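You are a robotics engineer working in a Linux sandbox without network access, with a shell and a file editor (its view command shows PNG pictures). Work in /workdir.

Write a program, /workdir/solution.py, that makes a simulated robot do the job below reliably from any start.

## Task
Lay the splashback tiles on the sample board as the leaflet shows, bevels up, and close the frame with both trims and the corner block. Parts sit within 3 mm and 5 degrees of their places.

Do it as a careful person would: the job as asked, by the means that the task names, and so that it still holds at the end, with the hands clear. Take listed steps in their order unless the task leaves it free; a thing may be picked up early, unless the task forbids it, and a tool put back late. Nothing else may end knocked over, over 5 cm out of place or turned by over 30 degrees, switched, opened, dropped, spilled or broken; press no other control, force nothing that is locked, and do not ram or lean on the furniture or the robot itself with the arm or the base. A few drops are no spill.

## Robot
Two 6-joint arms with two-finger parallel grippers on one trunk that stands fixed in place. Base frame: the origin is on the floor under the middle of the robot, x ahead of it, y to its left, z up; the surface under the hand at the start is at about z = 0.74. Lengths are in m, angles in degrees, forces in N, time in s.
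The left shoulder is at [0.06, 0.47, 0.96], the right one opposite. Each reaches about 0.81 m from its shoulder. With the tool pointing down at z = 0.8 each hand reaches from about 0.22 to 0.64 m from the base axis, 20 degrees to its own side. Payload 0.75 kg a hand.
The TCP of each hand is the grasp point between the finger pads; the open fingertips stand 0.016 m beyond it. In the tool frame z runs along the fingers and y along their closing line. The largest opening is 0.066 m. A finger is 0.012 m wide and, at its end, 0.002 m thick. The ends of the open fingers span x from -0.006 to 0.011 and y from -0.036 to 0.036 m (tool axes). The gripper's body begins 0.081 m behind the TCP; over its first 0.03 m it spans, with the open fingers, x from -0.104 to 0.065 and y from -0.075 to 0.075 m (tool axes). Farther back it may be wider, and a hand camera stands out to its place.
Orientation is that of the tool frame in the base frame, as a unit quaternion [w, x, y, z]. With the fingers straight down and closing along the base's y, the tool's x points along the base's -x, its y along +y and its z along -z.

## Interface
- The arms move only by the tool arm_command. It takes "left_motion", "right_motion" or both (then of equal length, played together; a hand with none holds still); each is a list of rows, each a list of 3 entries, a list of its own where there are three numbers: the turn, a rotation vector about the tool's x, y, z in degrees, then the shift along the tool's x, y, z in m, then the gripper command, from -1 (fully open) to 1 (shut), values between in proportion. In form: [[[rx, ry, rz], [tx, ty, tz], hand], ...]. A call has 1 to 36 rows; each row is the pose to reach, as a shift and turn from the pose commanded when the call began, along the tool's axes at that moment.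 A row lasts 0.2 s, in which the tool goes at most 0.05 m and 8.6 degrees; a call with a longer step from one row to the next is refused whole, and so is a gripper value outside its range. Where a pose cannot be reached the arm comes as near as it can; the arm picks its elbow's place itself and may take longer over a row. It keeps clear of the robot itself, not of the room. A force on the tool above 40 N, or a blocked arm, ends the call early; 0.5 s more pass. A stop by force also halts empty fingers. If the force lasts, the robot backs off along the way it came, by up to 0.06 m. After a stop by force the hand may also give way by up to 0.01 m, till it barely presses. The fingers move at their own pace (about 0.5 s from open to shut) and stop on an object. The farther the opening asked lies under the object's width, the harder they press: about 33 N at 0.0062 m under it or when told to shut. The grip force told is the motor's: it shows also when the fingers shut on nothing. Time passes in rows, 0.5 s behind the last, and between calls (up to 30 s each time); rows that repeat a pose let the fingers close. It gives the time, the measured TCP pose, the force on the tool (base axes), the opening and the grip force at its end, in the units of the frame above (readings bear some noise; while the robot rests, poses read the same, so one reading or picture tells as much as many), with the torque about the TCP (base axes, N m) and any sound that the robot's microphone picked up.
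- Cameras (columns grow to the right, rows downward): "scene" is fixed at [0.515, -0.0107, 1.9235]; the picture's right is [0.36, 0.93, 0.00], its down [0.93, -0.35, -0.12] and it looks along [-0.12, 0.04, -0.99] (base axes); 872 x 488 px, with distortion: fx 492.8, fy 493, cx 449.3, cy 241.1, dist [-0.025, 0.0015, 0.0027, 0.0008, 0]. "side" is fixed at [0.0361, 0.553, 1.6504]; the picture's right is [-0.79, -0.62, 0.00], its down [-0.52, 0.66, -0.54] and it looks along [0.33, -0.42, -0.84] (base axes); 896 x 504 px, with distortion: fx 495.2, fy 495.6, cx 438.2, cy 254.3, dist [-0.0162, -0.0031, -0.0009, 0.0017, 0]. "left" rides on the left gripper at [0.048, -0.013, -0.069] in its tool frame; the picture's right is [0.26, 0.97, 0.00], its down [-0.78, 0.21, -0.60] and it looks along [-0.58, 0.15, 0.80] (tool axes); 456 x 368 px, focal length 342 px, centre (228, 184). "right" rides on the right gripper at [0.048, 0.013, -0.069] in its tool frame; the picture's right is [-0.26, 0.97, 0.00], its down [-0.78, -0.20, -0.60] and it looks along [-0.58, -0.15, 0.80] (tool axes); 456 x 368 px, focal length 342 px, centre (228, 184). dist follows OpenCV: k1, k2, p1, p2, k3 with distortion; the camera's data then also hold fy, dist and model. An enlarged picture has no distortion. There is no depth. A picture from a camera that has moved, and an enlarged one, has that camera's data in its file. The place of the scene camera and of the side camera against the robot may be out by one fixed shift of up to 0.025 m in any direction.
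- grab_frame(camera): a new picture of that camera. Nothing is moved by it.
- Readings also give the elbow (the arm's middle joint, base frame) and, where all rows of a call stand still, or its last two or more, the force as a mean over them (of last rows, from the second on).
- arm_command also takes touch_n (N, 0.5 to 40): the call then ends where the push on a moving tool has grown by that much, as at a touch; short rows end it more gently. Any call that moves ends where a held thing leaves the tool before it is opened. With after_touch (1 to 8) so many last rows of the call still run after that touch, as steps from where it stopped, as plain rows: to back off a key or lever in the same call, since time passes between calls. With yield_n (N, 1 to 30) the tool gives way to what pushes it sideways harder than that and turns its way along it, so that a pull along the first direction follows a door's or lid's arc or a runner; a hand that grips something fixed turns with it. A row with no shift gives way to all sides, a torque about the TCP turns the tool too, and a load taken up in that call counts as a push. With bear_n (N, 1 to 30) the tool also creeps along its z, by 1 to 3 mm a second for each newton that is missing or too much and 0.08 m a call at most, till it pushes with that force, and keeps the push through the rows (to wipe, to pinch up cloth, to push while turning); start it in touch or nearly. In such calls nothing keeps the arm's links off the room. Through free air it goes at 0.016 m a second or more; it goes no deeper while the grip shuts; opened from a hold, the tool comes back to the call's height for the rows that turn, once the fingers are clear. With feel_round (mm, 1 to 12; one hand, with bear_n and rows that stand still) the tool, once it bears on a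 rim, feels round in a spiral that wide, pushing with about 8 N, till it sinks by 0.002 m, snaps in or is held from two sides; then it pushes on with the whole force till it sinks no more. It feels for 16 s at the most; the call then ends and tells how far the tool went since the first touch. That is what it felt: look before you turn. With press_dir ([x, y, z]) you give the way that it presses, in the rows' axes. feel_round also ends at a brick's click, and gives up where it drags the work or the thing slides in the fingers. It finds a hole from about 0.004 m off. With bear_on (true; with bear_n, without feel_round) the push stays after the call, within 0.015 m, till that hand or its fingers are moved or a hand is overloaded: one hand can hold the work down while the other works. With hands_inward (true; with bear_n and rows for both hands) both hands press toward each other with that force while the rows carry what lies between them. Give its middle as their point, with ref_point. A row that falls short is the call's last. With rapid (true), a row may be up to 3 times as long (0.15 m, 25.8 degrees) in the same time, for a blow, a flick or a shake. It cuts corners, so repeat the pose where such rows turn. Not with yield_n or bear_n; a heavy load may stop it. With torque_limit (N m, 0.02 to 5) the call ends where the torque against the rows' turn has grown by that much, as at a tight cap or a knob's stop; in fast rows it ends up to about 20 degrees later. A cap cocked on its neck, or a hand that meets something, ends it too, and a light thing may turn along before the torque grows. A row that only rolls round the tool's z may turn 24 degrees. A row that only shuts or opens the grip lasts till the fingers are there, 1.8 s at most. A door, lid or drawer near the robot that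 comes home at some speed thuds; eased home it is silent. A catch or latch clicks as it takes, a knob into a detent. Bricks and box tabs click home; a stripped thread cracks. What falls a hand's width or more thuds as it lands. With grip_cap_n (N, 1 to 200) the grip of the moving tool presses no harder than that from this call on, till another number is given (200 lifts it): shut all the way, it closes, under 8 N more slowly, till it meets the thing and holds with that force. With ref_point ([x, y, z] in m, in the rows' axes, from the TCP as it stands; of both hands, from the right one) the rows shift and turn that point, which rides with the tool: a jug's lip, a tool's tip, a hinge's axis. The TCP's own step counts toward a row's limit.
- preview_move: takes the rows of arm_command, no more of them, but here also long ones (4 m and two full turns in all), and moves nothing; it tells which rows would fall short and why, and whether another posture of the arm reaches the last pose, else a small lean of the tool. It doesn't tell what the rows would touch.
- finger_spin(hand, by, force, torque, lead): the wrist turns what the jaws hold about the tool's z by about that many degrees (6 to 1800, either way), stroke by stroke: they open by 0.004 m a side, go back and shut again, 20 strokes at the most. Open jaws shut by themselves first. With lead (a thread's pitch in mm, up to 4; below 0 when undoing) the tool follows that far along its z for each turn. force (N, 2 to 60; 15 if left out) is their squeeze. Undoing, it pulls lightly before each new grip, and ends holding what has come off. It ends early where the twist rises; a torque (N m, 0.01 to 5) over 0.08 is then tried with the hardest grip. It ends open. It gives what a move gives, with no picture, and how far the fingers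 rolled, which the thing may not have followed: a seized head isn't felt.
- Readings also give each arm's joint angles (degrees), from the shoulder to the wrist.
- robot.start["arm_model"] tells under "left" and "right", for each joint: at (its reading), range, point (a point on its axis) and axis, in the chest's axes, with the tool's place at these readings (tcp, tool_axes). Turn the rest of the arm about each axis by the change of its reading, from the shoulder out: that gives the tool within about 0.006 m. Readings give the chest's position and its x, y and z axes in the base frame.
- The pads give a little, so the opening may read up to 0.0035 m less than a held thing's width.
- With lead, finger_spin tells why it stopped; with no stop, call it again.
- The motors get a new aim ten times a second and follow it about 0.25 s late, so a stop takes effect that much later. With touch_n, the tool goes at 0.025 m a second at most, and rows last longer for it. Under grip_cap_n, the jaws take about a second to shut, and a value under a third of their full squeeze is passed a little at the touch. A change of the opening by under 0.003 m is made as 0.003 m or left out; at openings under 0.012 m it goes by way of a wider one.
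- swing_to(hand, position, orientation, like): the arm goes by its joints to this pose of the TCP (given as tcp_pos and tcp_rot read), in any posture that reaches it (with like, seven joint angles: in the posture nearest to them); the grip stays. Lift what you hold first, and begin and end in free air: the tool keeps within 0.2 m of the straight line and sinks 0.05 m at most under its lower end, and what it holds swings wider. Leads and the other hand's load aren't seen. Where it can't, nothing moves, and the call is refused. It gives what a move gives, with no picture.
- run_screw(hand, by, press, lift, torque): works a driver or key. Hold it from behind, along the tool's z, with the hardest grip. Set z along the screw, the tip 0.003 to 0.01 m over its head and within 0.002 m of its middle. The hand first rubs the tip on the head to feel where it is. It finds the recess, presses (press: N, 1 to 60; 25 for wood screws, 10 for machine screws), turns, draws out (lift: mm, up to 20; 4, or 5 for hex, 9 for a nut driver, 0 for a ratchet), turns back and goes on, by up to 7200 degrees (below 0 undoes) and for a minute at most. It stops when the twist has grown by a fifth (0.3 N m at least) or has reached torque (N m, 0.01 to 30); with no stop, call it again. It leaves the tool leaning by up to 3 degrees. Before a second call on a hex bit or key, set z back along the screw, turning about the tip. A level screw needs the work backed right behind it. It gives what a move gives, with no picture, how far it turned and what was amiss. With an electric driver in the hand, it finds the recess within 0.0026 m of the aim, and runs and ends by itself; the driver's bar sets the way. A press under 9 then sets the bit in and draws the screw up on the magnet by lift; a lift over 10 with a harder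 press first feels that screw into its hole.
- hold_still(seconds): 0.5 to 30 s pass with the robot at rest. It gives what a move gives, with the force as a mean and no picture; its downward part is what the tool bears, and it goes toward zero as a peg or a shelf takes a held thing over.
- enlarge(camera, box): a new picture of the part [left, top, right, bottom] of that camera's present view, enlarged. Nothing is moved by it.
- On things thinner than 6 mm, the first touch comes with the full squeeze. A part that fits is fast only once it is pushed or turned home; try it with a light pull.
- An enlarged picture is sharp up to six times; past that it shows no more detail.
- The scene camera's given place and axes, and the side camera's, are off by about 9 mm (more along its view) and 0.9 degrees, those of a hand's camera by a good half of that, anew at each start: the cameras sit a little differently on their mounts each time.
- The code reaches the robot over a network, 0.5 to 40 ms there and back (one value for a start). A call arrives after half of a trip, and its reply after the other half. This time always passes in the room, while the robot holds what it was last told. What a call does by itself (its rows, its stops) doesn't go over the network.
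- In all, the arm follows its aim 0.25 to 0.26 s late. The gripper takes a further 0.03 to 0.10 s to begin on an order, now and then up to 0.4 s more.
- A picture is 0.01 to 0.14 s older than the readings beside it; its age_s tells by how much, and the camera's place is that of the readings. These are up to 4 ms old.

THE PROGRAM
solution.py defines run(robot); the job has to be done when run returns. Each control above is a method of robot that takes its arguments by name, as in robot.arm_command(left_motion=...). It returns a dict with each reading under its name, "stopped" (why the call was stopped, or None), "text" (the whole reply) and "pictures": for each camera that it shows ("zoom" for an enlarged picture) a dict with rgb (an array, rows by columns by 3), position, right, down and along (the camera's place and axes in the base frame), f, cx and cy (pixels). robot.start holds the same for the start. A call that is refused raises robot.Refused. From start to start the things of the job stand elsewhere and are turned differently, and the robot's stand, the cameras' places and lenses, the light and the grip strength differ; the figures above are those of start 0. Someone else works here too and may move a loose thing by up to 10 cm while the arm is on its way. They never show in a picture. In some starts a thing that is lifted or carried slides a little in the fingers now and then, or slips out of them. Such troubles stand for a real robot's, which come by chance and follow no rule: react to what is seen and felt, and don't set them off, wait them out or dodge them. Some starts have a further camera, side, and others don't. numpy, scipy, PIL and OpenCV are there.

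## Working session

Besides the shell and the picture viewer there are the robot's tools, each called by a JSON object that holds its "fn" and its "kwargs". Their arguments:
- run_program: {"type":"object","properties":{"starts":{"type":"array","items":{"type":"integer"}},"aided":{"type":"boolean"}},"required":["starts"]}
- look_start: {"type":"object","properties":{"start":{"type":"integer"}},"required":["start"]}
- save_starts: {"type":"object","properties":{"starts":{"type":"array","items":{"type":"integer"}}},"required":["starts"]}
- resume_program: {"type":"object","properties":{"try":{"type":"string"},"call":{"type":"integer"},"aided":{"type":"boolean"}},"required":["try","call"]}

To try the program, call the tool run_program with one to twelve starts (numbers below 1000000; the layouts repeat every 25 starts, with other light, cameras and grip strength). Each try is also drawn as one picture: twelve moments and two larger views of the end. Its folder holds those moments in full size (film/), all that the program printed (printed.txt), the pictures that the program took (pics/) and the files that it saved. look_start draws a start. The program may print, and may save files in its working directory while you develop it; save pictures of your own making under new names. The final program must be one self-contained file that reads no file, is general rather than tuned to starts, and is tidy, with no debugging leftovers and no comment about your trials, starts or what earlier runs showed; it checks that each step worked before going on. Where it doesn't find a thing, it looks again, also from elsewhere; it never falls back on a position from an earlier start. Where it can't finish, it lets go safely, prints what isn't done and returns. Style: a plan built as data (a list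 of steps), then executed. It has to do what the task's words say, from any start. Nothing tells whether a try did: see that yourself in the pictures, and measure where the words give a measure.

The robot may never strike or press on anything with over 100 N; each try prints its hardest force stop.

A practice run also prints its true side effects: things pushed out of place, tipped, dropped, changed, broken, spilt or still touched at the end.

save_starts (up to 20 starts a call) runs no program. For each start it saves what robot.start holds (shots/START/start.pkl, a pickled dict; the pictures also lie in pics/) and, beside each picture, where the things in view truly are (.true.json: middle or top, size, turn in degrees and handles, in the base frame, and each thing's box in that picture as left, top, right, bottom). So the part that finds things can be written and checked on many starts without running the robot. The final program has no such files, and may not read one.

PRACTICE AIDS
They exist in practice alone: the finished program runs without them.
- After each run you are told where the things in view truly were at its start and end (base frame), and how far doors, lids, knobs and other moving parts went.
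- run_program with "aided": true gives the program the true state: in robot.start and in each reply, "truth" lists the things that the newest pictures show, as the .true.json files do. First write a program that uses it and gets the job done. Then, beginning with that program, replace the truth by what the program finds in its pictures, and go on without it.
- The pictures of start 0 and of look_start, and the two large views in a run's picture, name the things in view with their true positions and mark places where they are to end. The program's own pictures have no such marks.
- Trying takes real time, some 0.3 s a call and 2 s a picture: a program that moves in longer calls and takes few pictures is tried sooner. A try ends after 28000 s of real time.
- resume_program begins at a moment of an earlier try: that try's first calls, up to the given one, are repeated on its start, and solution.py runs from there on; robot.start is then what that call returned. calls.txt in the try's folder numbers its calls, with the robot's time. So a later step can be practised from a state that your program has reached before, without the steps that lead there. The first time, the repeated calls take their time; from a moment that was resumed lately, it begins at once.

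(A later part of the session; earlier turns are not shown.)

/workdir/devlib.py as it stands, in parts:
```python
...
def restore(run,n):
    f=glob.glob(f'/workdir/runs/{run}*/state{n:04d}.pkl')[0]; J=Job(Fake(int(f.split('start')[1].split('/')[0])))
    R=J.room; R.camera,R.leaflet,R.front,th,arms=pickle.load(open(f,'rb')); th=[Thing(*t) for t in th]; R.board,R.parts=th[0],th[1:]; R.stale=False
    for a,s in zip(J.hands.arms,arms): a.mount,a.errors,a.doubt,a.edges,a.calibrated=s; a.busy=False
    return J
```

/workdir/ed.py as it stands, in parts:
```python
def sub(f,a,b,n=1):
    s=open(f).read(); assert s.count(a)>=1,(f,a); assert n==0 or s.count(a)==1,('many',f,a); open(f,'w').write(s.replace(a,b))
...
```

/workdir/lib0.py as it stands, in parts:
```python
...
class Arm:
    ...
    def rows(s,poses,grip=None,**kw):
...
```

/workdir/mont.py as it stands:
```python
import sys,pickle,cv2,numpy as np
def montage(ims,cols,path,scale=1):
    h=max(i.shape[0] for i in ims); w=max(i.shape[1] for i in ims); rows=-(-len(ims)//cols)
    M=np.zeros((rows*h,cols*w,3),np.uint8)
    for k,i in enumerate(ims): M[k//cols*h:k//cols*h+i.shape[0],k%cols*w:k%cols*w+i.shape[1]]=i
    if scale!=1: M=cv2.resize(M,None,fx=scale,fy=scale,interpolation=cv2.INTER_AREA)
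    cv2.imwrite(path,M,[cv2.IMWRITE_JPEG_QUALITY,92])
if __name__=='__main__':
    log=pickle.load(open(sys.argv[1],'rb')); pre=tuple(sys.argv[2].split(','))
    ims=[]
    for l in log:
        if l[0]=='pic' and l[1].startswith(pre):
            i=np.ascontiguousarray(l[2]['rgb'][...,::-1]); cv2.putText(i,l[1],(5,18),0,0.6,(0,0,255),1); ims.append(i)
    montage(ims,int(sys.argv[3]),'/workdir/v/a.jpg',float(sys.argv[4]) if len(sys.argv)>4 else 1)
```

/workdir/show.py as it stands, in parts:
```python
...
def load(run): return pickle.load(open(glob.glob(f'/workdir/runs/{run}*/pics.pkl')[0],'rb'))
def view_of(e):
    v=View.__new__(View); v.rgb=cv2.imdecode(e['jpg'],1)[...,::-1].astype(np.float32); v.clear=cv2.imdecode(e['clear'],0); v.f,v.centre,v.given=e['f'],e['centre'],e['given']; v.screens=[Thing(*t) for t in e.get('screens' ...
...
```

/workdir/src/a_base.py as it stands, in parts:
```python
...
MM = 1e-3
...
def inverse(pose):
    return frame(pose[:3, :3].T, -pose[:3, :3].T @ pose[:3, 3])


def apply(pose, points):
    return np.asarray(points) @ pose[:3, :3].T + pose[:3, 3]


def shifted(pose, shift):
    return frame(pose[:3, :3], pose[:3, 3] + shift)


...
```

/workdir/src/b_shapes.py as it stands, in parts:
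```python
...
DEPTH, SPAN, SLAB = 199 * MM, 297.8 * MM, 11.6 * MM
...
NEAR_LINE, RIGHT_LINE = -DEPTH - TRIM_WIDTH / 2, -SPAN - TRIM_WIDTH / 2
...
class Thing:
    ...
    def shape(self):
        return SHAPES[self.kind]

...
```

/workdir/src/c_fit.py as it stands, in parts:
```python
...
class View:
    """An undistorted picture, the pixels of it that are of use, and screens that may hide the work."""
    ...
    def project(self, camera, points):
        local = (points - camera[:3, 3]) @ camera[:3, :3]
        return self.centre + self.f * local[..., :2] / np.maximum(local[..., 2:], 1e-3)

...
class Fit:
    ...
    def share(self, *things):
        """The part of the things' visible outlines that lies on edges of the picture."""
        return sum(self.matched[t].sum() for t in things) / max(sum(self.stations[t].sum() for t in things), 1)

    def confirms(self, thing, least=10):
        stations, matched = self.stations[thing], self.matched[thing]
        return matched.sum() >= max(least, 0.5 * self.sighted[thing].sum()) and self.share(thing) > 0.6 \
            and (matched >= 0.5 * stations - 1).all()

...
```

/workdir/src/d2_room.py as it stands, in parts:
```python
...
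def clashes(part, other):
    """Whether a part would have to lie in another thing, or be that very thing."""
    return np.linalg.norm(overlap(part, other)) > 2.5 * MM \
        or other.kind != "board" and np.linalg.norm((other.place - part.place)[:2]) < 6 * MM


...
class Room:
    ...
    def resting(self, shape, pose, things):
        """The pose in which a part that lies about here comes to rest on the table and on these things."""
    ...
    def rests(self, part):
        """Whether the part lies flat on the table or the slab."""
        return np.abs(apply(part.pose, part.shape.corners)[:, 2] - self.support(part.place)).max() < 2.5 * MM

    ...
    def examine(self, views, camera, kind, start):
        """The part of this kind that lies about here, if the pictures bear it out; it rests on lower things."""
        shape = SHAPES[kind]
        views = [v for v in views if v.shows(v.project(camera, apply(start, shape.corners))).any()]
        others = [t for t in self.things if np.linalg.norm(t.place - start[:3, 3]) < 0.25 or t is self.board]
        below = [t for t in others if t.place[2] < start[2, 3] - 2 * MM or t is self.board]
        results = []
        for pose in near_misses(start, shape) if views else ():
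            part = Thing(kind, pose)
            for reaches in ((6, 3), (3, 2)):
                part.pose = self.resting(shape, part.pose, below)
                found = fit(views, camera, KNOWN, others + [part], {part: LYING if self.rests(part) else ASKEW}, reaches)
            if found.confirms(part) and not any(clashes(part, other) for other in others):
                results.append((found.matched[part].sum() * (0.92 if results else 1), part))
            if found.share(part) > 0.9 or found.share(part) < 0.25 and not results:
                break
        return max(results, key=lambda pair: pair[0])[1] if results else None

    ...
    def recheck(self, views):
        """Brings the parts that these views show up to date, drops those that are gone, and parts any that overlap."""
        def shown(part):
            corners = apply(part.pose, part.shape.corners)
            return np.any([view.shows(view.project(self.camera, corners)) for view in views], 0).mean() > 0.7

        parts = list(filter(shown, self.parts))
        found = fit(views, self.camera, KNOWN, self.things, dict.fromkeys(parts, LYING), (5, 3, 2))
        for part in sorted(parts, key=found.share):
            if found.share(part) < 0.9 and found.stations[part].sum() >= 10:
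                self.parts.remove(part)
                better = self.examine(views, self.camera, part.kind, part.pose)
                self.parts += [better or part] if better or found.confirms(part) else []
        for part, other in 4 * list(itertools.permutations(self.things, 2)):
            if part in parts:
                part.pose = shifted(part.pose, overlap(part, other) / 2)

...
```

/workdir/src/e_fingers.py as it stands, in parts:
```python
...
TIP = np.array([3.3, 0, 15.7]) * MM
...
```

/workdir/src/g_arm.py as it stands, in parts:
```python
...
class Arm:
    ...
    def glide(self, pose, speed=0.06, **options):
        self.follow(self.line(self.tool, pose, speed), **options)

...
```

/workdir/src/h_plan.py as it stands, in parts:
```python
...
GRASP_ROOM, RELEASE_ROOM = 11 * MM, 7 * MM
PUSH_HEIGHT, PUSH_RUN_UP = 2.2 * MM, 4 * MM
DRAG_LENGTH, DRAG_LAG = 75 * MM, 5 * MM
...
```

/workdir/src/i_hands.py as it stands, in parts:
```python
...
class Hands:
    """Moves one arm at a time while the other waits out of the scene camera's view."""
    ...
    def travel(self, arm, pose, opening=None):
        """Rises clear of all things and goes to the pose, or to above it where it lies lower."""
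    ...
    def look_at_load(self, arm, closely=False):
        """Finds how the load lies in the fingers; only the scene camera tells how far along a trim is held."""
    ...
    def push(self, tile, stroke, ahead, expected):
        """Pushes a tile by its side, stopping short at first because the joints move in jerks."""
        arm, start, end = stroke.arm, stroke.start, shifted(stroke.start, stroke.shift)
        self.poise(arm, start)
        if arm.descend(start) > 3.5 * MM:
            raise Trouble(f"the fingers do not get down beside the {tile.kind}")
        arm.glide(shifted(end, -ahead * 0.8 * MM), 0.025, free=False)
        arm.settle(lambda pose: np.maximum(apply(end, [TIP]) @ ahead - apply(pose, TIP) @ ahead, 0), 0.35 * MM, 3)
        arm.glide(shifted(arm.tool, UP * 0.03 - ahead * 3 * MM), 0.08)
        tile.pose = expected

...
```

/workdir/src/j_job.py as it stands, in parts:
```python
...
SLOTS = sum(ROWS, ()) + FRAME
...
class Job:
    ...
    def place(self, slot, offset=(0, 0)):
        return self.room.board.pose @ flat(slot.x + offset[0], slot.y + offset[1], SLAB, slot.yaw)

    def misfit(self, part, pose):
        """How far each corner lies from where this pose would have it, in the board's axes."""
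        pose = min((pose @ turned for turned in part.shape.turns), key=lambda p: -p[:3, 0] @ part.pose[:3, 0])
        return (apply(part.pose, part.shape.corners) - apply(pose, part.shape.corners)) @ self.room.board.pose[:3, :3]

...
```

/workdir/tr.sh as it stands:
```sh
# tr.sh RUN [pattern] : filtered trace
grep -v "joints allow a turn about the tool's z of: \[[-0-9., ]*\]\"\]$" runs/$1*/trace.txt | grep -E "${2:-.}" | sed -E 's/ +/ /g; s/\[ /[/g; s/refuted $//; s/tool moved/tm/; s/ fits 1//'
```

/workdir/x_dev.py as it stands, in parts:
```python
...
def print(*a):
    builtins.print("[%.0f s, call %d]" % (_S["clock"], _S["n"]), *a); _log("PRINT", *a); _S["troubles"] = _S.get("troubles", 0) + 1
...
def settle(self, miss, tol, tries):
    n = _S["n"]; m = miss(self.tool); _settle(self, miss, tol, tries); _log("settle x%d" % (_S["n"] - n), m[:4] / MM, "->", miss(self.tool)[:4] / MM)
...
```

```bash
cd /workdir && cat thr.py; for r in 024_start101 024_start102 024_start109 024_start110 024_start116 023_start31 023_start45; do echo $r; python3 thr.py $r | cut -c1-230; done
```

```text
import sys,re,glob
t=open(glob.glob('runs/%s*/trace.txt'%sys.argv[1])[0]).read().split('\n')
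cur=None
for l in t:
    if 'hole#' in l:
        if cur is None: cur=[]
        cur.append(re.sub(r'.*hole#\d+ ','h',l).replace(' ]',']').replace('[ ','['))
    elif cur is not None:
        if 'settle x' in l: cur.append(re.sub(r'.*settle (x\d).*-> ',r'\1',l).replace('[ ','['))
        elif 'follow:' in l or 'rock:' in l:
            m=re.search(r'slot(\[.*?\]).*F \[(.*)\]',l); cur.append(('R' if 'rock' in l else '')+re.sub(' +',' ',m.group(1)).replace('[ ','[')+'%.0f'%float(m.group(2).split()[2]))
        elif 'thread:' in l or 'trouble' in l:
            print(l.split()[0],re.sub(' +',' ',' '.join(cur)),l.split()[-1]); cur=None
    if 'EXP' in l: print('   ^',re.sub(' +',' ',l[l.index('EXP')+4:l.index('slot')]))
024_start101
1275.0 hNone h[0.2 -0.8] x2[0. 0.7 0.6 0.7] [0.7 1.1 13.8]9 [0.9 1. 13.7]12 False
1281.9 hNone h[0. -1.] x1[0.1 0.8 0.2 0.8] [0.1 1.6 14.3]10 [0.3 1.7 14.2]16 False
1303.8 h[0.8 2.] hNone x4[0.2 0.3 0.6 0.3] [-1.6 -0.9 9.5]4 [-0.7 -0.4 6.7]2 R[-0.2 -0.2 5.1]1 [-0.3 -0.3 5.1]1 [-0.4 -0.6 5.8]-1 False
1310.3 h[0.2 0.5] hNone x0[0.7 0.5 0.8 0.5] [0.6 1.2 12.3]7 [0.8 1.1 12.3]11 False
1325.6 hNone h[-0.5 -0.5] x2[-0.4 0.5 -0.1 0.5] [-1.1 0.3 12.1]5 [-0.8 0.2 11.9]12 False
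1351.6 hNone h[0. -0.5] x2[-0.4 -0.2 0.6 -0.2] [0.7 -0.9 10. ]3 [0.9 -0.3 7.6]7 R[1.3 -0.2 7.5]9 [1.3 -0.2 7.5]10 R[1.4 -0.2 7.5]10 [1.5 -0.2 7.5]12 R[1.7 -0.7 7.3]15 [1.8 -0.6 7.3]13 R[2.1 0. 7.4]13 [1.5 -0.5 7.4]2 False
1359.3 hNone hNone x1[-0.2 -0.6 0. -0.6] [0.3 1.2 13.6]9 [0.1 0.8 13.2]12 False
1372.7 hNone hNone x1[-0.7 -0.4 -0.3 -0.4] [-0.5 -1.6 13.2]9 [-2.9 -0.3 8.7]6 [-2.8 -0.3 8.5]1 R[-0.7 0. 5.9]1 [-1. -0.7 5.2]-5 [-0.7 0.1 8.1]-0 True
1429.7 h[0.8 0.] hNone x4[-0.6 0. -0.6 0.2] [-0.1 -0.5 10.3]6 [-0.6 -0.7 7.5]5 [-0.3 -0.5 5. ]4 [-0.3 -0.4 4.9]-2 True
024_start102
1405.1 h[0.5 -0.2] hNone x0[0.5 0.4 0.3 0.4] [0.4 0.3 12.5]10 [-0.8 -0.8 4.8]2 [-0.2 -0.2 5.1]-3 [-0.2 -0.1 5.1]-1 False
1411.9 h[0.2 0.] hNone x0[0.4 0.3 0.7 0.3] [-1.2 -0.7 7. ]2 [-0.3 0.3 7.2]-3 [-0.2 0.2 6.9]-1 False
1418.7 h[0.2 0.2] hNone x1[0.3 0.5 0.1 0.5] [0.1 0.9 12.7]12 [0.2 0.8 12.6]16 False
1428.5 h[0. 0.2] hNone x5[0.5 0.9 0.9 0.9] [-1.3 -0.8 7.6]3 [-0.4 -0.1 6.8]-4 [-0.7 -0.6 6.5]-1 False
1434.9 h[-0.2 0.2] hNone x0[0.4 0.1 0.1 0.1] [-1.5 -1. 8.6]2 [-0.5 -0.1 6.5]2 [-0.5 -0.1 6.4]-1 True
1486.1 h[-1.5 0.2] hNone x2[-0.1 -0.2 -0.1 -0.7] [-1. -0.7 10.1]8 [0. -0.4 4.8]2 [-0.4 -0.5 4.8]-1 True
024_start109
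1705.0 h[1. -0.5] hNone x5[0.5 -0.7 -0.2 -0.7] [-0.8 0.1 9.3]2 [0. 0.3 6.7]-4 R[-0. 1. 9.2]-2 [-0.8 0.1 3.2]2 [-0.6 0.2 1.1]-2 True
1767.3 hNone h[2. -0.8] x1[0.6 0.5 0.6 0.7] [-0.2 -0.5 7.8]3 [0.8 0.6 3.8]3 [0. 0.4 3.1]-1 True
024_start110
1469.6 hNone h[0.5 -0.2] x0[-0.4 -0.2 0.6 -0.2] [-1.1 -1.2 6.3]3 [0.2 -0.2 4.2]3 [-0.6 -1. 2.5]-3 True
1537.7 hNone h[0. -0.5] x5[0.2 0.2 0.2 0.4] [-0.9 -0.7 6.3]3 [0.2 -0. 4.5]3 [-0.4 0.1 3.8]-2 True
024_start116
1340.3 hNone h[0. -0.2] x2[0.4 -0.4 -0.5 -0.4] [0.3 -0.6 11.8]8 [-1.7 0. 7.3]5 [-0.9 0.7 6.4]5 R[1.1 0.8 3.8]4 [1. 0.5 1.9]3 [1. 0.4 1.8]-1 True
1397.7 hNone h[0.2 1.] x4[0.5 -0.3 0.5 -0.2] [0.2 -0.2 8.9]5 [-0.1 -0.1 3.8]2 [-0.1 -0.1 3.4]-2 True
023_start31
1500.5 hNone h[1. -0.8] x3[0.3 0.7 -0.4 0.7] [0.5 0.2 12.9]8 [0.6 0.3 13. ]9 False
1510.1 hNone h[0.2 -0.2] x5[-1.1 -1.4 -1.1 -1.4] [-0.5 -0.4 12.3]8 [-0.4 -0.4 12.3]7 False
1516.9 hNone h[0. 0.2] x1[0.7 0.5 0.4 0.5] [0.6 1.6 13.1]10 [0.7 1.7 12.9]12 False
1523.6 hNone h[-0.2 -0.2] x0[-0.1 -0.4 0.3 -0.4] [-0.5 -0.4 10.1]4 [-0.3 -0.4 2.9]3 [-0.5 -0.6 2.6]-2 True
1666.2 h[0.2 -0.5] h[0.2 -0.5] x5[-0.4 -0.4 -0.4 -0.7] [-0.8 -1. 7.8]2 [-0.5 -0.7 2.7]-2 [-0.6 -0.8 2.2]-2 True
023_start45
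1190.6 hNone hNone x0[0.1 -0. -0.2 -0. ] [-0.8 0.5 10.1]9 [-0.7 0.3 3.9]4 [-0.7 0.2 3.9]-2 True
1247.5 hNone hNone x1[0.1 -0.1 0.1 0.1] [-1.5 0.5 8.9]4 [-1.4 0.9 3.6]2 [-1.1 0.6 2.7]-2 True
```

```bash
cd /workdir && for r in 024_start37 024_start101 024_start102 024_start109 024_start110 024_start116 023_start31 023_start45; do echo $r; bash tr.sh $r | awk '/DO \(.pin., \[.the long/{f=1} /DO \(.pin., \[.the short/{f=0} {if(!f && $0~/survey:/){s=$0} if(f && s!=""){print "   block", substr(s,index(s," 14:")); s=""} if(f && $0~/thread:/){ if (p~/look#/) print "   ", substr(p,index(p,"vs guess")), $NF; } if (f && $0~/survey:/) print "   after", substr($0,index($0," 14:")); p=$0}' | cut -c1-200; done
```

```text
024_start37
   block  14:-0.6,-0.3/-0.6
   after  14:-0.3,-0.4/-0.1
    vs guess [-0.1 -0. 0.2 -3.5 -0. -0.1] b(-207.6 -148.9 17.5 | 0.2 -3.1 -90.2) slot[-0.6 0. 5.9] max 14.0  False
    vs guess [-0.1 -0.3 0.6 -3. -0.1 -0.1] b(-207.6 -149.8 18.5 | 0.4 -3.2 -90.1) slot[-0.6 -0.9 6.9] max 15.2  False
   after  14:-0.4,0.2/-0.4
    vs guess [-0.4 -0.3 0.8 -0.7 0.1 -0.1] b(-208.2 -149.2 19.2 | -0.1 -0.3 -90.1) slot[-1.2 -0.3 7.6] max 8.3  True
   after  14:-0.5,0.1/-0.4 15:-0.5,-0.6/-0.0
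024_start101
   block  14:0.2,-0.5/0.2
    vs guess [0. -0.3 1.6 1.4 0.2 -0. ] b(-207.7 -149.7 19.0 | -0.3 1.2 -90.0) slot[-0.7 -0.8 7.4] max 10.6  False
    vs guess [0.1 0.1 0.4 5.7 0.1 0. ] b(-205.4 -149.3 19.4 | -0.2 -5.7 89.9) slot[1.6 -0.4 7.8] max 22.4  False
    vs guess [0.2 0.2 -0.5 -0.5 0.1 0.1] b(-207.1 -148.6 19.2 | -0.0 0.5 90.3) slot[-0.1 0.3 7.6] max 8.9  True
   after  14:-0.3,-0.2/-0.2 15:0.6,-0.5/0.0
024_start102
   block  14:0.2,0.2/-0.2
    vs guess [-0.1 -0.3 0.3 2.4 0.2 0.1] b(-207.2 -149.3 17.0 | 0.1 -2.3 90.2) slot[-0.2 -0.4 5.4] max 11.3  False
    vs guess [-0.4 -0.3 0.9 2.2 0.1 0.1] b(-207.3 -149.0 19.3 | -0.1 -2.4 90.4) slot[-0.3 -0.1 7.7] max 13.9  False
    vs guess [-0.1 -0. 0.3 2.9 0.1 0.1] b(-207.5 -149.6 18.3 | 0.0 -2.8 90.3) slot[-0.5 -0.7 6.7] max 14.1  False
    vs guess [-0.1 -0.1 0.1 0.7 0.1 -0. ] b(-207.3 -149.2 18.1 | -0.1 -0.9 90.1) slot[-0.3 -0.3 6.5] max 8.7  True
   after  14:0.1,-0.1/-0.2 15:-0.5,-0.1/0.0
024_start109
   block  14:-0.1,-0.3/-0.5
    vs guess [0.2 0.5 0.6 1.1 -0.1 0. ] b(-207.5 -148.2 13.3 | -0.3 -1.2 90.1) slot[-0.5 0.7 1.7] max 4.8  True
   after  14:-0.6,-0.6/-0.2 15:-0.7,-0.4/-0.0
024_start110
   block  14:-0.2,0.1/0.7
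    vs guess [0.2 -0.3 -0.5 0.3 0. 0. ] b(-207.2 -150.2 13.7 | -0.2 -0.2 90.0) slot[-0.2 -1.3 2.1] max 2.7  True
   after  14:-0.2,-0.1/0.6 15:0.1,-0.6/-0.0
024_start116
   block  14:-0.4,0.2/0.7
    vs guess [0. 0.1 0.6 -0.7 -0.2 -0. ] b(-206.2 -148.4 14.0 | -0.2 0.6 90.1) slot[0.8 0.5 2.4] max 4.1  True
   after  14:-0.4,-0.0/0.5 15:0.4,0.2/-0.1
023_start31
   block  14:0.3,0.4/-0.7
    vs guess [-0.2 -0.2 2.4 -0. -0. -0. ] b(-207.6 -149.7 16.6 | -0.3 0.0 90.1) slot[-0.6 -0.8 5. ] max 5.1  True
   after  14:-0.5,0.1/0.3 15:-0.3,-0.6/-0.0
023_start45
   block  14:-0.1,-0.1/-0.6
    vs guess [0.3 -0.8 0.1 -0.5 0. 0.1] b(-207.5 -149.6 15.5 | -0.4 -0.1 -89.9) slot[-0.5 -0.7 3.9] max 4.3  True
   after  14:-0.1,-0.1/-0.7 15:-0.0,-0.1/0.0
```

```bash
cd /workdir && cat mk.sh; cat x_pins.py; echo ------; cat x_drop.py; cat ed.py
```

```text
cd /workdir; cat src/*.py x_dev.py "$@" > solution.py; python3 -m py_compile solution.py
PLAN = [PLAN[0], *PLAN[-4:-1]]
------
# dev: lets the load fall on some carries
_rng = np.random.default_rng(1); _DROP = dict(n=0, armed=False, done=set())
_MAXTROUBLES = 40
_put2 = Hands.put
def put(self, arm, spots):
    _DROP["n"] += 1
    part = arm.load
    _DROP["armed"] = (len(part.shape.holes) and part.kind not in _DROP["done"]) or (_DROP["n"] > 4 and _DROP["n"] % 3 == 0 and not len(part.shape.holes))
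    if _DROP["armed"]: _DROP["done"].add(part.kind)
    return _put2(self, arm, spots)
Hands.put = put
_follow2 = Arm.follow
def follow(self, path, opening=None, free=True):
    if _DROP["armed"] and self.load:
        _DROP["armed"] = False
        k = max(int(len(path) * _rng.uniform(0.62, 0.92)), 2); shut = self.opening
        _follow2(self, path[:k]); _log("DROP", self.load.kind, _board(self.tool @ inverse(self.grip)))
        _follow2(self, path[k:k + 3] or path[-1:], min(shut + 22 * MM, OPEN)); self.set_fingers(shut)
        raise Trouble("dropped for a test")
    return _follow2(self, path, opening, free)
Arm.follow = follow
def sub(f,a,b,n=1):
    s=open(f).read(); assert s.count(a)>=1,(f,a); assert n==0 or s.count(a)==1,('many',f,a); open(f,'w').write(s.replace(a,b))
def between(f,a,b,new):
    s=open(f).read(); i=s.index(a); j=s.index(b,i) if b else len(s); open(f,'w').write(s[:i]+new+s[j:])
A,B,C,D1,R,E,K,G,P,H,J=['/workdir/src/'+n+'.py' for n in 'a_base b_shapes c_fit d1_find d2_room e_fingers f_kin g_arm h_plan i_hands j_job'.split()]
```

```bash
cd /workdir && python3 - <<'E'
from ed import *
sub(R,'''            if found.confirms(part) and not any(clashes(part, other) for other in others):
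                results.append((found.matched[part].sum() * (0.92 if results else 1), part))
''','''            floating = apply(part.pose - self.resting(shape, part.pose, below), shape.corners)[:, 2]
            if found.confirms(part) and np.abs(floating).max() < 5 * MM and not any(clashes(part, t) for t in others):
                merit = found.matched[part].sum() * (0.92 if results else 1) * (1 if self.rests(part) else 0.85)
                results.append((merit, part))
''')
sub(R,"if found.share(part) < 0.9 and found.stations[part].sum() >= 10:","if (found.share(part) < 0.9 or not self.rests(part)) and found.stations[part].sum() >= 10:")
sub(P,"PUSH_HEIGHT, PUSH_RUN_UP = 2.2 * MM, 4 * MM","PUSH_HEIGHT, PUSH_RUN_UP = 2.8 * MM, 4 * MM")
sub(H,'''        arm.glide(shifted(end, -ahead * 0.8 * MM), 0.025, free=False)
        arm.settle(lambda pose: np.maximum(apply(end, [TIP]) @ ahead - apply(pose, TIP) @ ahead, 0), 0.35 * MM, 3)
''','''        arm.glide(shifted(end, -ahead * 0.8 * MM), 0.025, free=False)
        if shortfall(arm.tool) < 8 * MM:
            arm.settle(shortfall, 0.35 * MM, 3)
''')
sub(H,'''because the joints move in jerks."""
''','''because the joints move in jerks; it forces nothing."""
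        def shortfall(pose):
            return np.maximum((apply(end, [TIP]) - apply(pose, [TIP])) @ ahead, 0)

''')
E
cat t27.py; bash tr.sh 024_start109 | awk '$1>712 && $1<760' | cut -c1-300 | grep -vE "look#|set_fing"
```

```text
# replay logged surveys from the state before them; prints range of each laid tile's estimate once it has been home
from show import *
import sys,re
for run in sys.argv[1:]:
  L=load(run)
  ns=sorted(int(f[-8:-4]) for f in glob.glob(f'runs/{run}*/state*.pkl'))
  def laid(J):
    out={}
    for k,slot in enumerate(SLOTS):
        for p in J.room.parts:
            m=J.misfit(p,J.place(slot))/MM
            if p.kind==slot.kind and np.abs(m.mean(0)).max()<6: out[k]=m.mean(0)[:2]
    return out
  J=restore(run,ns[0]); H={}; low=17; ex=[0]; _ex=J.room.examine
  J.room.examine=lambda *a:(ex.__setitem__(0,ex[0]+1),_ex(*a))[1]
  for b in ns[1:]:
    views=[view_of(e) for e in L if e['tag']=='survey' and e['n']==b]
    K=restore(run,b)
    for p in K.room.parts:
        d=[np.linalg.norm(p.place-q.place) for q in J.room.parts if q.kind==p.kind]
        if d and min(d)>4*MM:
            gone=[q for q in J.room.parts if q.kind==p.kind and min([np.linalg.norm(q.place-r.place) for r in K.room.parts if r.kind==p.kind])>4*MM]
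            if gone: gone[0].pose=shifted(p.pose,(0.001,-0.001,0))
    J.room.recheck(views); low=min(low,len(J.room.parts))
    for k,v in laid(J).items(): H.setdefault(k,[]).append(v)
  print(run,'least parts',low,'examines',ex[0],'of',len(ns))
  for k,v in H.items():
    y=np.array(v)[:,1]; s=[y[0]]
    for a in y:
        if abs(a-s[-1])>0.45: s.append(a)
    print('  ',k,'x %.1f y'%v[-1][0],' '.join('%.1f'%a for a in s[:16]),end=';')
  print()
 716.3 454 survey: pics to #111; 17 parts, missing []; laid: 0:0.7,-0.5/0.0 1:0.7,-0.3/0.0 2:0.5,0.2/-0.1 3:1.1,-0.2/0.0 4:1.2,0.0/-0.0
 716.3 454 PUSH right grey tile shift [39. -4.2 0. ] tilt 25 cost 0.3 expect slot[-14.4 -2. 0. ] max 14.4
 722.8 457 settle x0 [0.4 -1.1] -> [0.4 -1.1]
 724.3 458 glide: miss [1.4 0.7 0.6] rot [-0.1 -0.1 -0. ] F [-2.3 -1.3 2.3]
 724.3 458 descend: miss [1.4 0.7 0.6] rot [-0.1 -0.1 -0. ] F [-2.3 -1.3 2.3]
 726.6 459 glide: miss [-9.9 1.3 -3.6] rot [-0.9 0.8 0.3] F [-16.4 -13.6 5.4]
 728.9 462 settle x3 [10.7] -> [9.5]
 730.2 463 glide: miss [0.2 -0.5 1.2] rot [0.1 -0.2 -0.1] F [8.1 8.9 -3.9]
 736.8 467 survey: pics to #113; 17 parts, missing []; laid: 0:0.7,-0.4/-0.0 1:0.7,-0.2/-0.0 2:0.6,0.1/0.0 3:1.1,0.6/-0.0 4:1.2,1.3/0.0
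 736.8 467 CARRY left grey tile [539.8 -41.8 751.6] cost 4.6 tilt 43 off 0 spots 46
 744.1 469 TAKE 
 746.4 471 settle x0 [0.4 -0.9] -> [0.4 -0.9]
 747.8 472 glide: miss [0.7 -1.4 4.4] rot [-0.5 -0.3 0. ] F [-2.7 3.3 2.9]
 748.5 473 descend: miss [1. -0.8 1.2] rot [-0.4 -0.4 0.1] F [-6.4 5.3 2.1]
 749.6 474 take: width 48.0 miss [-0.7 -2. 0.3] rot [-0.5 -0.1 -0.1] F [-6.7 4.6 2.4]
 749.6 474 PUT 
 754.2 477 glide: miss [-1. -1.3 -0.3] rot [-0. -0.2 -0.1] F [-9.7 8.2 1.5]
 756.4 480 settle x3 [-0.9 -1.3 -1.1 -1.3] -> [0.4 -0.1 0.4 -0.1]
 757.7 481 glide: miss [2. -1.8 2. ] rot [-0.4 -0.3 0.3] F [4.9 -2.9 1.7]
 757.7 481 set_down: True
```

```bash
cd /workdir && cat > t34.py <<'E'
from show import *
L=load('024_start110')
for a,b in ((936,959),(959,968)):
    J=restore('024_start110',a); views=[view_of(e) for e in L if e['tag']=='survey' and e['n']==b]
    J.room.recheck(views); s=SLOTS[6]; p=min((p for p in J.room.parts if p.kind==s.kind),key=lambda p:np.linalg.norm(p.place-J.place(s)[:3,3]))
    print(len(J.room.parts),(J.misfit(p,J.place(s))/MM).round(1).tolist(),J.room.rests(p))
E
python3 t34.py
cat > x_exp.py <<'E'
# dev: repeated threading of the long trim, with close-ups of both ends
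PLAN = [PLAN[0], *PLAN[-4:-2]]
PIN_DROPS = [(0, 6.5 * MM)]
_thread0 = Hands.thread
_EX = []
def _ends(self, arm, tag):
    out = []
    for y in (-20 * MM, -SPAN + 20 * MM):
        p = apply(self.room.board.pose, (NEAR_LINE, y, SLAB + 20 * MM))
        for cam in ("scene", "side"):
            if cam not in self.robot.start["pictures"]: continue
            v = View(self.robot.start["pictures"][cam]); c = self.room.camera if cam == "scene" else v.given
            px = v.project(c, p); w = np.array(v.clear.shape[::-1]) / 12
            z = self.robot.enlarge(camera=cam, box=[int(t) for t in (*(px - w), *(px + w))])["pictures"]["zoom"]
            zv = View(z); out.append(dict(cam=cam, jpg=cv2.imencode(".jpg", z["rgb"][..., ::-1], [1, 95])[1], f=zv.f, centre=zv.centre, camera=c, at=zv.project(c, p)))
    _EX.append(dict(tag=tag, pics=out, pose=arm.tool @ inverse(arm.grip), board=self.room.board.pose, n=_S["n"])); pickle.dump(_EX, open("ex.pkl", "wb"))
def thread(self, arm, pose, drop):
    if arm.load.kind != "long trim": return _thread0(self, arm, pose, drop)
    for k in range(10):
        ok = _thread0(self, arm, pose, drop); _ends(self, arm, "%d %s" % (k, ok))
        self.travel(arm, pose @ arm.grip); self.look_at_load(arm)
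    raise KeyError("dev abort")
Hands.thread = thread
E
bash mk.sh x_exp.py
```

```text
17 [[0.8, -0.3, 0.0], [0.8, -0.6, -0.0], [1.1, -0.6, -0.0], [1.1, -0.3, 0.0]] True
17 [[0.8, -0.4, 0.0], [0.8, -0.6, -0.0], [1.1, -0.6, -0.0], [1.1, -0.4, 0.0]] True
```

{"fn": "run_program", "kwargs": {"starts": [102,101,37]}}

```text
start 102: the program ran to its end; ended at 212 s after 230 calls; force stops 0; side effects: panel front is still touched; picture: runs/025_start102/film.png
truly, at the start (base frame, m): black tile middle [0.356, 0.377, 0.745], turned -129.0 degrees; black tile middle [0.446, 0.136, 0.745], turned -84.0 degrees; black tile middle [0.336, -0.359, 0.745], turned 106.0 degrees; grey half tile middle [0.581, -0.394, 0.745], turned -9.0 degrees; grey tile middle [0.344, 0.119, 0.745], turned -95.0 degrees; grey tile middle [0.542, 0.317, 0.745], turned -90.0 degrees; grey half tile middle [0.715, -0.422, 0.745], turned -109.0 degrees; black tile middle [0.681, 0.153, 0.745], turned 129.0 degrees; green tile middle [0.377, -0.502, 0.745], turned -82.0 degrees; black tile middle [0.735, 0.311, 0.745], turned -172.0 degrees; grey half tile middle [0.422, -0.352, 0.745], turned -164.0 degrees; grey tile middle [0.459, 0.294, 0.745], turned -92.0 degrees; grey tile middle [0.557, 0.124, 0.745], turned -59.0 degrees; grey half tile middle [0.477, -0.429, 0.745], turned -83.0 degrees; short oak trim middle [0.429, -0.607, 0.747], turned -177.0 degrees; long oak trim middle [0.33, -0.128, 0.747], turned 96.0 degrees
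truly, at the end (base frame, m): black tile middle [0.356, 0.377, 0.745], turned -129.0 degrees; black tile middle [0.446, 0.136, 0.745], turned -84.0 degrees; black tile middle [0.336, -0.359, 0.745], turned 106.0 degrees; grey half tile middle [0.581, -0.394, 0.745], turned -9.0 degrees; grey tile middle [0.344, 0.119, 0.745], turned -95.0 degrees; grey tile middle [0.542, 0.317, 0.745], turned -90.0 degrees; grey half tile middle [0.715, -0.422, 0.745], turned -109.0 degrees; black tile middle [0.681, 0.153, 0.745], turned 129.0 degrees; green tile middle [0.377, -0.502, 0.745], turned -82.0 degrees; black tile middle [0.735, 0.311, 0.745], turned -172.0 degrees; grey half tile middle [0.422, -0.352, 0.745], turned -164.0 degrees; grey tile middle [0.459, 0.294, 0.745], turned -92.0 degrees; grey tile middle [0.557, 0.124, 0.745], turned -59.0 degrees; grey half tile middle [0.477, -0.429, 0.745], turned -83.0 degrees; short oak trim middle [0.429, -0.607, 0.747], turned -177.0 degrees; long oak trim middle [0.407, -0.15, 0.787], turned 90.0 degrees
dev abort
cpu 25 s

start 101: the program ran to its end; ended at 207 s after 218 calls; force stops 0; side effects: panel front is still touched; picture: runs/025_start101/film.png
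truly, at the start (base frame, m): black tile middle [0.339, 0.401, 0.745], turned -48.0 degrees; black tile middle [0.44, 0.215, 0.745], turned -89.0 degrees; black tile middle [0.365, -0.449, 0.745], turned 139.0 degrees; grey half tile middle [0.666, -0.305, 0.745], turned -71.0 degrees; grey tile middle [0.353, 0.216, 0.745], turned -108.0 degrees; grey tile middle [0.514, 0.363, 0.745], turned -85.0 degrees; grey half tile middle [0.509, -0.355, 0.745], turned -20.0 degrees; black tile middle [0.733, 0.282, 0.745], turned -78.0 degrees; green tile middle [0.525, -0.519, 0.745], turned 110.0 degrees; black tile middle [0.628, 0.353, 0.745], turned 18.0 degrees; grey half tile middle [0.488, -0.257, 0.745], turned -82.0 degrees; grey tile middle [0.431, 0.368, 0.745], turned -91.0 degrees; grey tile middle [0.544, 0.206, 0.745], turned -17.0 degrees; grey half tile middle [0.741, -0.407, 0.745], turned 144.0 degrees; short oak trim middle [0.6, -0.392, 0.747], turned -90.0 degrees; long oak trim middle [0.368, -0.163, 0.747], turned -76.0 degrees
truly, at the end (base frame, m): black tile middle [0.339, 0.401, 0.745], turned -48.0 degrees; black tile middle [0.44, 0.215, 0.745], turned -89.0 degrees; black tile middle [0.365, -0.449, 0.745], turned 139.0 degrees; grey half tile middle [0.666, -0.305, 0.745], turned -71.0 degrees; grey tile middle [0.353, 0.216, 0.745], turned -108.0 degrees; grey tile middle [0.514, 0.363, 0.745], turned -85.0 degrees; grey half tile middle [0.509, -0.355, 0.745], turned -20.0 degrees; black tile middle [0.733, 0.282, 0.745], turned -78.0 degrees; green tile middle [0.525, -0.519, 0.745], turned 110.0 degrees; black tile middle [0.628, 0.353, 0.745], turned 18.0 degrees; grey half tile middle [0.488, -0.257, 0.745], turned -82.0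 degrees; grey tile middle [0.431, 0.368, 0.745], turned -91.0 degrees; grey tile middle [0.544, 0.206, 0.745], turned -17.0 degrees; grey half tile middle [0.741, -0.407, 0.745], turned 144.0 degrees; short oak trim middle [0.6, -0.392, 0.747], turned -90.0 degrees; long oak trim middle [0.409, -0.05, 0.784], turned -90.0 degrees
dev abort
cpu 25 s

start 37: the program ran to its end; ended at 274 s after 261 calls; force stops 0; side effects: panel front is still touched; picture: runs/025_start37/film.png
truly, at the start (base frame, m): black tile middle [0.238, 0.506, 0.745], turned -61.0 degrees; black tile middle [0.353, 0.312, 0.745], turned -96.0 degrees; black tile middle [0.248, -0.191, 0.745], turned -131.0 degrees; grey half tile middle [0.346, -0.26, 0.745], turned 167.0 degrees; grey tile middle [0.238, 0.356, 0.745], turned 159.0 degrees; grey tile middle [0.445, 0.446, 0.745], turned 65.0 degrees; grey half tile middle [0.439, -0.338, 0.745], turned -124.0 degrees; black tile middle [0.535, 0.34, 0.745], turned -174.0 degrees; green tile middle [0.234, -0.335, 0.745], turned 95.0 degrees; black tile middle [0.695, 0.365, 0.745], turned 102.0 degrees; grey half tile middle [0.5, -0.461, 0.745], turned -10.0 degrees; grey tile middle [0.355, 0.469, 0.745], turned -85.0 degrees; grey tile middle [0.436, 0.281, 0.745], turned -89.0 degrees; grey half tile middle [0.43, -0.204, 0.745], turned 156.0 degrees; short oak trim middle [0.614, -0.299, 0.747], turned 69.0 degrees; long oak trim middle [0.225, 0.146, 0.747], turned -98.0 degrees
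truly, at the end (base frame, m): black tile middle [0.238, 0.506, 0.745], turned -61.0 degrees; black tile middle [0.353, 0.312, 0.745], turned -96.0 degrees; black tile middle [0.248, -0.191, 0.745], turned -131.0 degrees; grey half tile middle [0.346, -0.26, 0.745], turned 167.0 degrees; grey tile middle [0.238, 0.356, 0.745], turned 159.0 degrees; grey tile middle [0.445, 0.446, 0.745], turned 65.0 degrees; grey half tile middle [0.439, -0.338, 0.745], turned -124.0 degrees; black tile middle [0.535, 0.34, 0.745], turned -174.0 degrees; green tile middle [0.234, -0.335, 0.745], turned 95.0 degrees; black tile middle [0.695, 0.365, 0.745], turned 102.0 degrees; grey half tile middle [0.5, -0.461, 0.745], turned -10.0 degrees; grey tile middle [0.355, 0.469, 0.745], turned -85.0 degrees; grey tile middle [0.436, 0.281, 0.745], turned -89.0 degrees; grey half tile middle [0.43, -0.204, 0.745], turned 156.0 degrees; short oak trim middle [0.614, -0.299, 0.747], turned 69.0 degrees; long oak trim middle [0.309, 0.051, 0.784], turned 90.0 degrees
dev abort
cpu 39 s
```

```bash
cd /workdir && for r in 025_start102 025_start101 025_start37; do echo $r; python3 thr.py $r | cut -c1-200;  bash tr.sh $r | grep -B1 "thread:" | grep "look#" | grep long | sed -E 's/.*vs guess/vs/' | cut -c1-120; done
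cat > t35.py <<'E'
from devlib import *
import sys
X=pickle.load(open(glob.glob(f'runs/{sys.argv[1]}*/ex.pkl')[0],'rb')); rows=[]
for k in sys.argv[2:]:
    e=X[int(k)]; ims=[]
    for p in e['pics']:
        im=cv2.imdecode(p['jpg'],1); x,y=p['at'].astype(int); r=110
        im=cv2.resize(np.pad(im,((200,200),(200,200),(0,0)))[y+200-r:y+200+r,x+200-r:x+200+r],None,fx=1.55,fy=1.55,interpolation=cv2.INTER_CUBIC)
        cv2.putText(im,e['tag']+' '+p['cam'],(4,16),0,0.5,(0,255,255),1); ims.append(im)
    rows.append(np.hstack(ims))
if len(ims)==2: rows+=[rows[0]*0]*(len(rows)%2); rows=[np.hstack(rows[i:i+2]) for i in range(0,len(rows),2)]
cv2.imwrite('v/a.jpg',np.vstack(rows),[1,90])
E
```

```text
025_start102
139.7 h[0. -0.2] hNone x0[0.1 0.5 -0.3 0.5] [0.4 0.9 13. ]12 [0.5 0.7 12.8]16 False
147.4 h[0. 0.] hNone x0[0. 0.2 0.1 0.2] [0.6 0.6 12.9]11 [-1.4 -0.8 5.6]4 [-0.3 -0.5 6.2]-4 [-0.1 -0.1 5.9]-1 False
153.9 h[0.2 0.] hNone x0[0.3 -0.1 0.6 -0.1] [-0.8 -0.7 7.4]2 [-0.1 -0.1 6.4]-4 [-0.1 -0. 5.9]-0 False
160.4 h[0.2 0.2] hNone x0[-0.2 -0.2 -0.2 -0.2] [-1.2 -0.5 8.3]2 [-0.2 0.2 6.7]2 [-0.7 0.2 6.7]-2 True
167.0 h[0. -0.2] hNone x0[0.3 -0.2 0.2 -0.2] [-1.1 -0.7 9.4]4 [-0.4 -0.4 7.1]2 [-0.6 -0.4 6.9]-1 True
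173.4 h[0. 0.] hNone x0[-0.1 0.1 0.4 0.1] [-1.1 -0.8 8.9]3 [-0.1 0.1 7.2]-4 [-0.6 -0.1 5.7]-2 False
179.9 h[0.2 -0.2] hNone x0[0.6 0.7 0.2 0.7] [-1.1 -0.5 8.2]4 [-0.5 0.4 5.9]-0 [-0.5 0.4 5.1]-1 False
188.6 h[-0.2 -0.5] hNone x3[-0.4 -0.4 0.4 -0.5] [-0.9 -1.1 8. ]2 [-0.3 -0.1 6.2]-4 [-0.7 -0.5 5.1]-3 True
198.8 h[0.5 -0.5] hNone x3[-0.2 -0.3 -0.6 -0.4] [-0.8 -0.6 10.7]6 [-0.6 -0.6 7.6]3 [0.2 0.4 7.3]-4 [-0. 0.1 6.5]-2 False
210.5 h[0. 0.] hNone x5[0.2 0.6 0.6 0.6] [0.8 1. 12.7]9 [-1.2 -0.6 7.2]3 [-0.4 0.4 6.4]-4 [-0.3 0.4 5.9]-1 True
vs [-0.2 -0.2 0.3 2.1 0.1 0. ] b(-207.0 -149.2 17.8 | 0.0 -2.1 90.1) slot[0. -0.3 6.2] max 11.7 
vs [-0.3 -0.3 0.7 3.3 0.2 0. ] b(-207.2 -149.3 18.3 | -0.0 -3.3 90.3) slot[-0.2 -0.4 6.7] max 15.3 
vs [-0.3 -0. 0.4 1.1 0.1 0. ] b(-207.6 -148.8 18.7 | 0.2 -1.1 90.1) slot[-0.6 0.1 7.1] max 10.0 
vs [-0.2 -0.3 0.5 1. 0.1 0. ] b(-207.6 -149.6 19.0 | -0.0 -1.0 90.0) slot[-0.6 -0.7 7.4] max 9.9 
vs [-0.2 -0.2 0.7 2. 0.1 0. ] b(-207.5 -149.1 18.0 | 0.1 -2.0 90.2) slot[-0.5 -0.2 6.4] max 11.7 
vs [-0.2 0.3 0.3 2. 0.2 0.1] b(-207.6 -148.3 17.1 | -0.1 -2.3 90.1) slot[-0.6 0.6 5.5] max 11.5 
vs [-0.1 -0.2 0.3 1.9 0.2 0.1] b(-207.7 -149.6 17.0 | -0.0 -1.7 90.0) slot[-0.7 -0.7 5.4] max 9.9 
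vs [-0.3 -0.3 0.7 1.4 0.2 0. ] b(-207.5 -149.1 18.7 | -0.2 -1.6 89.8) slot[-0.5 -0.2 7.1] max 11.3 
vs [0. -0.1 0.2 1.1 0.1 0. ] b(-207.1 -148.6 17.7 | -0.0 -1.4 90.0) slot[-0.1 0.3 6.1] max 9.7 
025_start101
138.9 hNone h[-0.8 -0.8] x2[-0.5 0.3 0.7 0.3] [0.3 0.5 13.7]10 [0.5 0.4 13.6]16 False
146.8 hNone h[0. -0.5] x2[-0.7 -0. -0.7 -0. ] [-0.5 0.2 13.9]11 [-0.3 0.1 13.6]16 False
153.4 hNone hNone x0[0.1 -0.3 -0.6 -0.3] [-1.7 -1. 7.2]2 [-0.9 -0. 5.7]1 [-0.5 0.1 5.2]-1 True
161.2 hNone h[0. -0.2] x1[-0.4 -0.7 -0.1 -0.7] [-1.5 -1. 8. ]3 [-0.4 -0.5 5.8]-4 [-1.1 -1. 4.9]-1 True
168.2 hNone hNone x0[0.3 -0.5 0.1 -0.5] [-0.7 -1.1 7.3]2 [-0.7 -0.5 5.8]1 [-0.6 0. 7. ]-2 True
174.7 hNone hNone x0[-0.6 -0.4 0. -0.4] [-0.1 0.3 14.8]11 [0.1 0.2 14.8]14 False
183.7 hNone hNone x3[0.6 -0.5 0.5 -0.5] [-1.4 -1.5 7.2]2 [-0.6 -0.5 6.4]-3 [-0.8 -0.6 6.4]-1 False
190.6 hNone hNone x0[-0.7 -0.7 -0.7 -0.7] [-1.9 -1.5 8. ]2 [-1.1 -0.4 6.3]4 [-1.2 -0.4 6.2]-1 True
198.0 hNone hNone x1[0. 0.6 0.1 0.6] [0.8 1.5 15.4]10 [1.2 1.6 15.2]15 False
205.1 hNone hNone x1[-0.6 -0.4 0.3 -0.4] [0. 0.1 14.3]12 [0.1 0. 14.2]12 False
vs [0.2 0.3 -1.3 0.3 0.2 0.1] b(-206.9 -148.6 15.5 | 0.2 -0.3 90.1) slot[0.1 0.3 3.9] max 4.8 
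vs [0.4 0.5 -0.8 1.3 0.1 0.1] b(-207.5 -149.3 15.7 | 0.1 -1.0 90.3) slot[-0.5 -0.4 4.1] max 6.8 
vs [-0. 0.3 -0.2 0.6 0.2 0.1] b(-207.4 -148.6 18.4 | 0.4 -0.6 90.0) slot[-0.4 0.3 6.8] max 8.5 
vs [0.1 -0. 0. 2.2 0.2 0. ] b(-207.5 -149.5 18.0 | 0.2 -2.1 90.0) slot[-0.5 -0.6 6.4] max 11.9 
vs [0.1 0.5 -1.1 1.1 0.2 0. ] b(-207.5 -148.8 16.7 | 0.4 -0.8 90.1) slot[-0.5 0.1 5.1] max 7.2 
025_start37
187.4 h[-1. -0.8] hNone x0[-0.7 0.2 -0.4 0.2] [-1.8 0.4 7.5]2 [-0.9 -0.3 7. ]-0 [-0.9 -0.3 7. ]-1 True
196.5 h[0.5 -0.8] hNone x4[0.3 -0.2 0.1 -0.3] [0.5 -1.1 12.8]13 [0.5 -0.9 12.6]13 False
212.5 h[0.2 -0.5] hNone x5[-1.7 -0.2 -2. -0.2] [-2.5 -0.1 11.1]6 [-2.5 -0.4 8.6]7 [-0.7 -1.1 9. ]-4 R[-0.8 -0.9 9.6]-2 [-0.7 -0.6 5.3]2 [-0.6 -0.7 4.4]-2 True
219.8 h[-0.2 -0.8] hNone x1[-0.2 0.4 0.3 0.4] [-1.7 0.5 7.9]4 [-1.1 -0.4 5.4]3 [-1.1 -0.5 5.5]-0 True
229.9 h[0.5 -0.8] hNone x5[0.5 -0. -0.9 -0. ] [-1.7 0.1 7.7]2 [-0.5 -0.9 7.3]0 [-0.5 -0.9 7.3]-1 False
237.2 h[-0.2 -0.8] hNone x1[-0.3 -0.6 0.2 -0.5] [-1.3 0.7 9.3]2 [-1.2 0.6 5.5]2 [-1. 0.2 5.3]-1 False
246.0 h[0.5 -1.] hNone x1[-0.2 -0.5 0.4 -0.5] [0.3 -0.8 13.3]10 [-1.3 0.2 4.5]3 [-0.5 -0.4 5.6]-5 [-0.6 -0.3 5.9]-1 False
256.6 h[0.5 -0.5] hNone x5[-0.9 -0.4 -0.8 -0.4] [-1.3 -0.1 9.4]3 [-0.5 -1. 7.3]2 [-0.5 -1. 7.2]-1 True
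265.5 h[0. -0.5] hNone x1[-0.1 0.5 -0.5 0.5] [-0. 0.1 13.2]9 [-1.3 0.2 6.8]4 [-0.3 -0.5 6.2]-5 [-0.5 -0.2 6. ]-1 False
272.1 h[0. -0.8] hNone x0[-0.5 -0.6 0.1 -0.6] [-1.3 0.5 8.7]2 [-0.4 0.6 5.4]3 [-0.5 0.3 4.1]-2 False
vs [-0.1 0.1 -0. -1.6 0. -0.1] b(-207.3 -149.1 18.6 | 0.1 -1.4 -90.3) slot[-0.3 -0.2 7. ] max 10.6 
vs [-0.3 -0.2 -0. 0.2 0.1 -0.1] b(-207.4 -149.8 16.0 | -0.2 0.0 -90.2) slot[-0.4 -0.9 4.4] max 4.5 
vs [-0.2 -0.4 0.2 -1.1 0. -0. ] b(-207.8 -149.8 17.3 | -0.0 -1.1 -90.2) slot[-0.8 -0.9 5.7] max 8.5 
vs [-0.2 -0.2 0.2 -2. -0.1 -0.1] b(-207.1 -150.0 19.1 | 0.2 -2.0 -90.4) slot[-0.1 -1.1 7.5] max 12.5 
vs [-0.2 -0.1 0. -2.9 -0. -0.1] b(-207.7 -148.8 17.0 | 0.1 -2.6 -90.3) slot[-0.7 0.1 5.4] max 12.2 
vs [-0.3 -0.3 0.6 -3. 0. 0. ] b(-207.3 -149.6 18.0 | -0.3 -3.0 -90.1) slot[-0.3 -0.7 6.4] max 14.1 
vs [-0.2 -0.5 -0.1 -1. -0. -0. ] b(-207.1 -150.3 18.7 | 0.2 -1.1 -90.2) slot[-0.1 -1.4 7.1] max 9.9 
vs [-0.1 -0.4 0.3 -2. 0. -0. ] b(-207.2 -149.5 17.9 | -0.2 -1.9 -90.1) slot[-0.2 -0.6 6.3] max 11.2 
vs [-0.5 -0.3 0.9 -2.9 0.1 -0.1] b(-207.4 -149.0 16.6 | -0.1 -2.8 -90.4) slot[-0.4 -0.1 5. ] max 12.1 
```

```bash
cd /workdir && python3 t35.py 025_start102 0 1 2 3 5 6
```

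```text
(no output)
```

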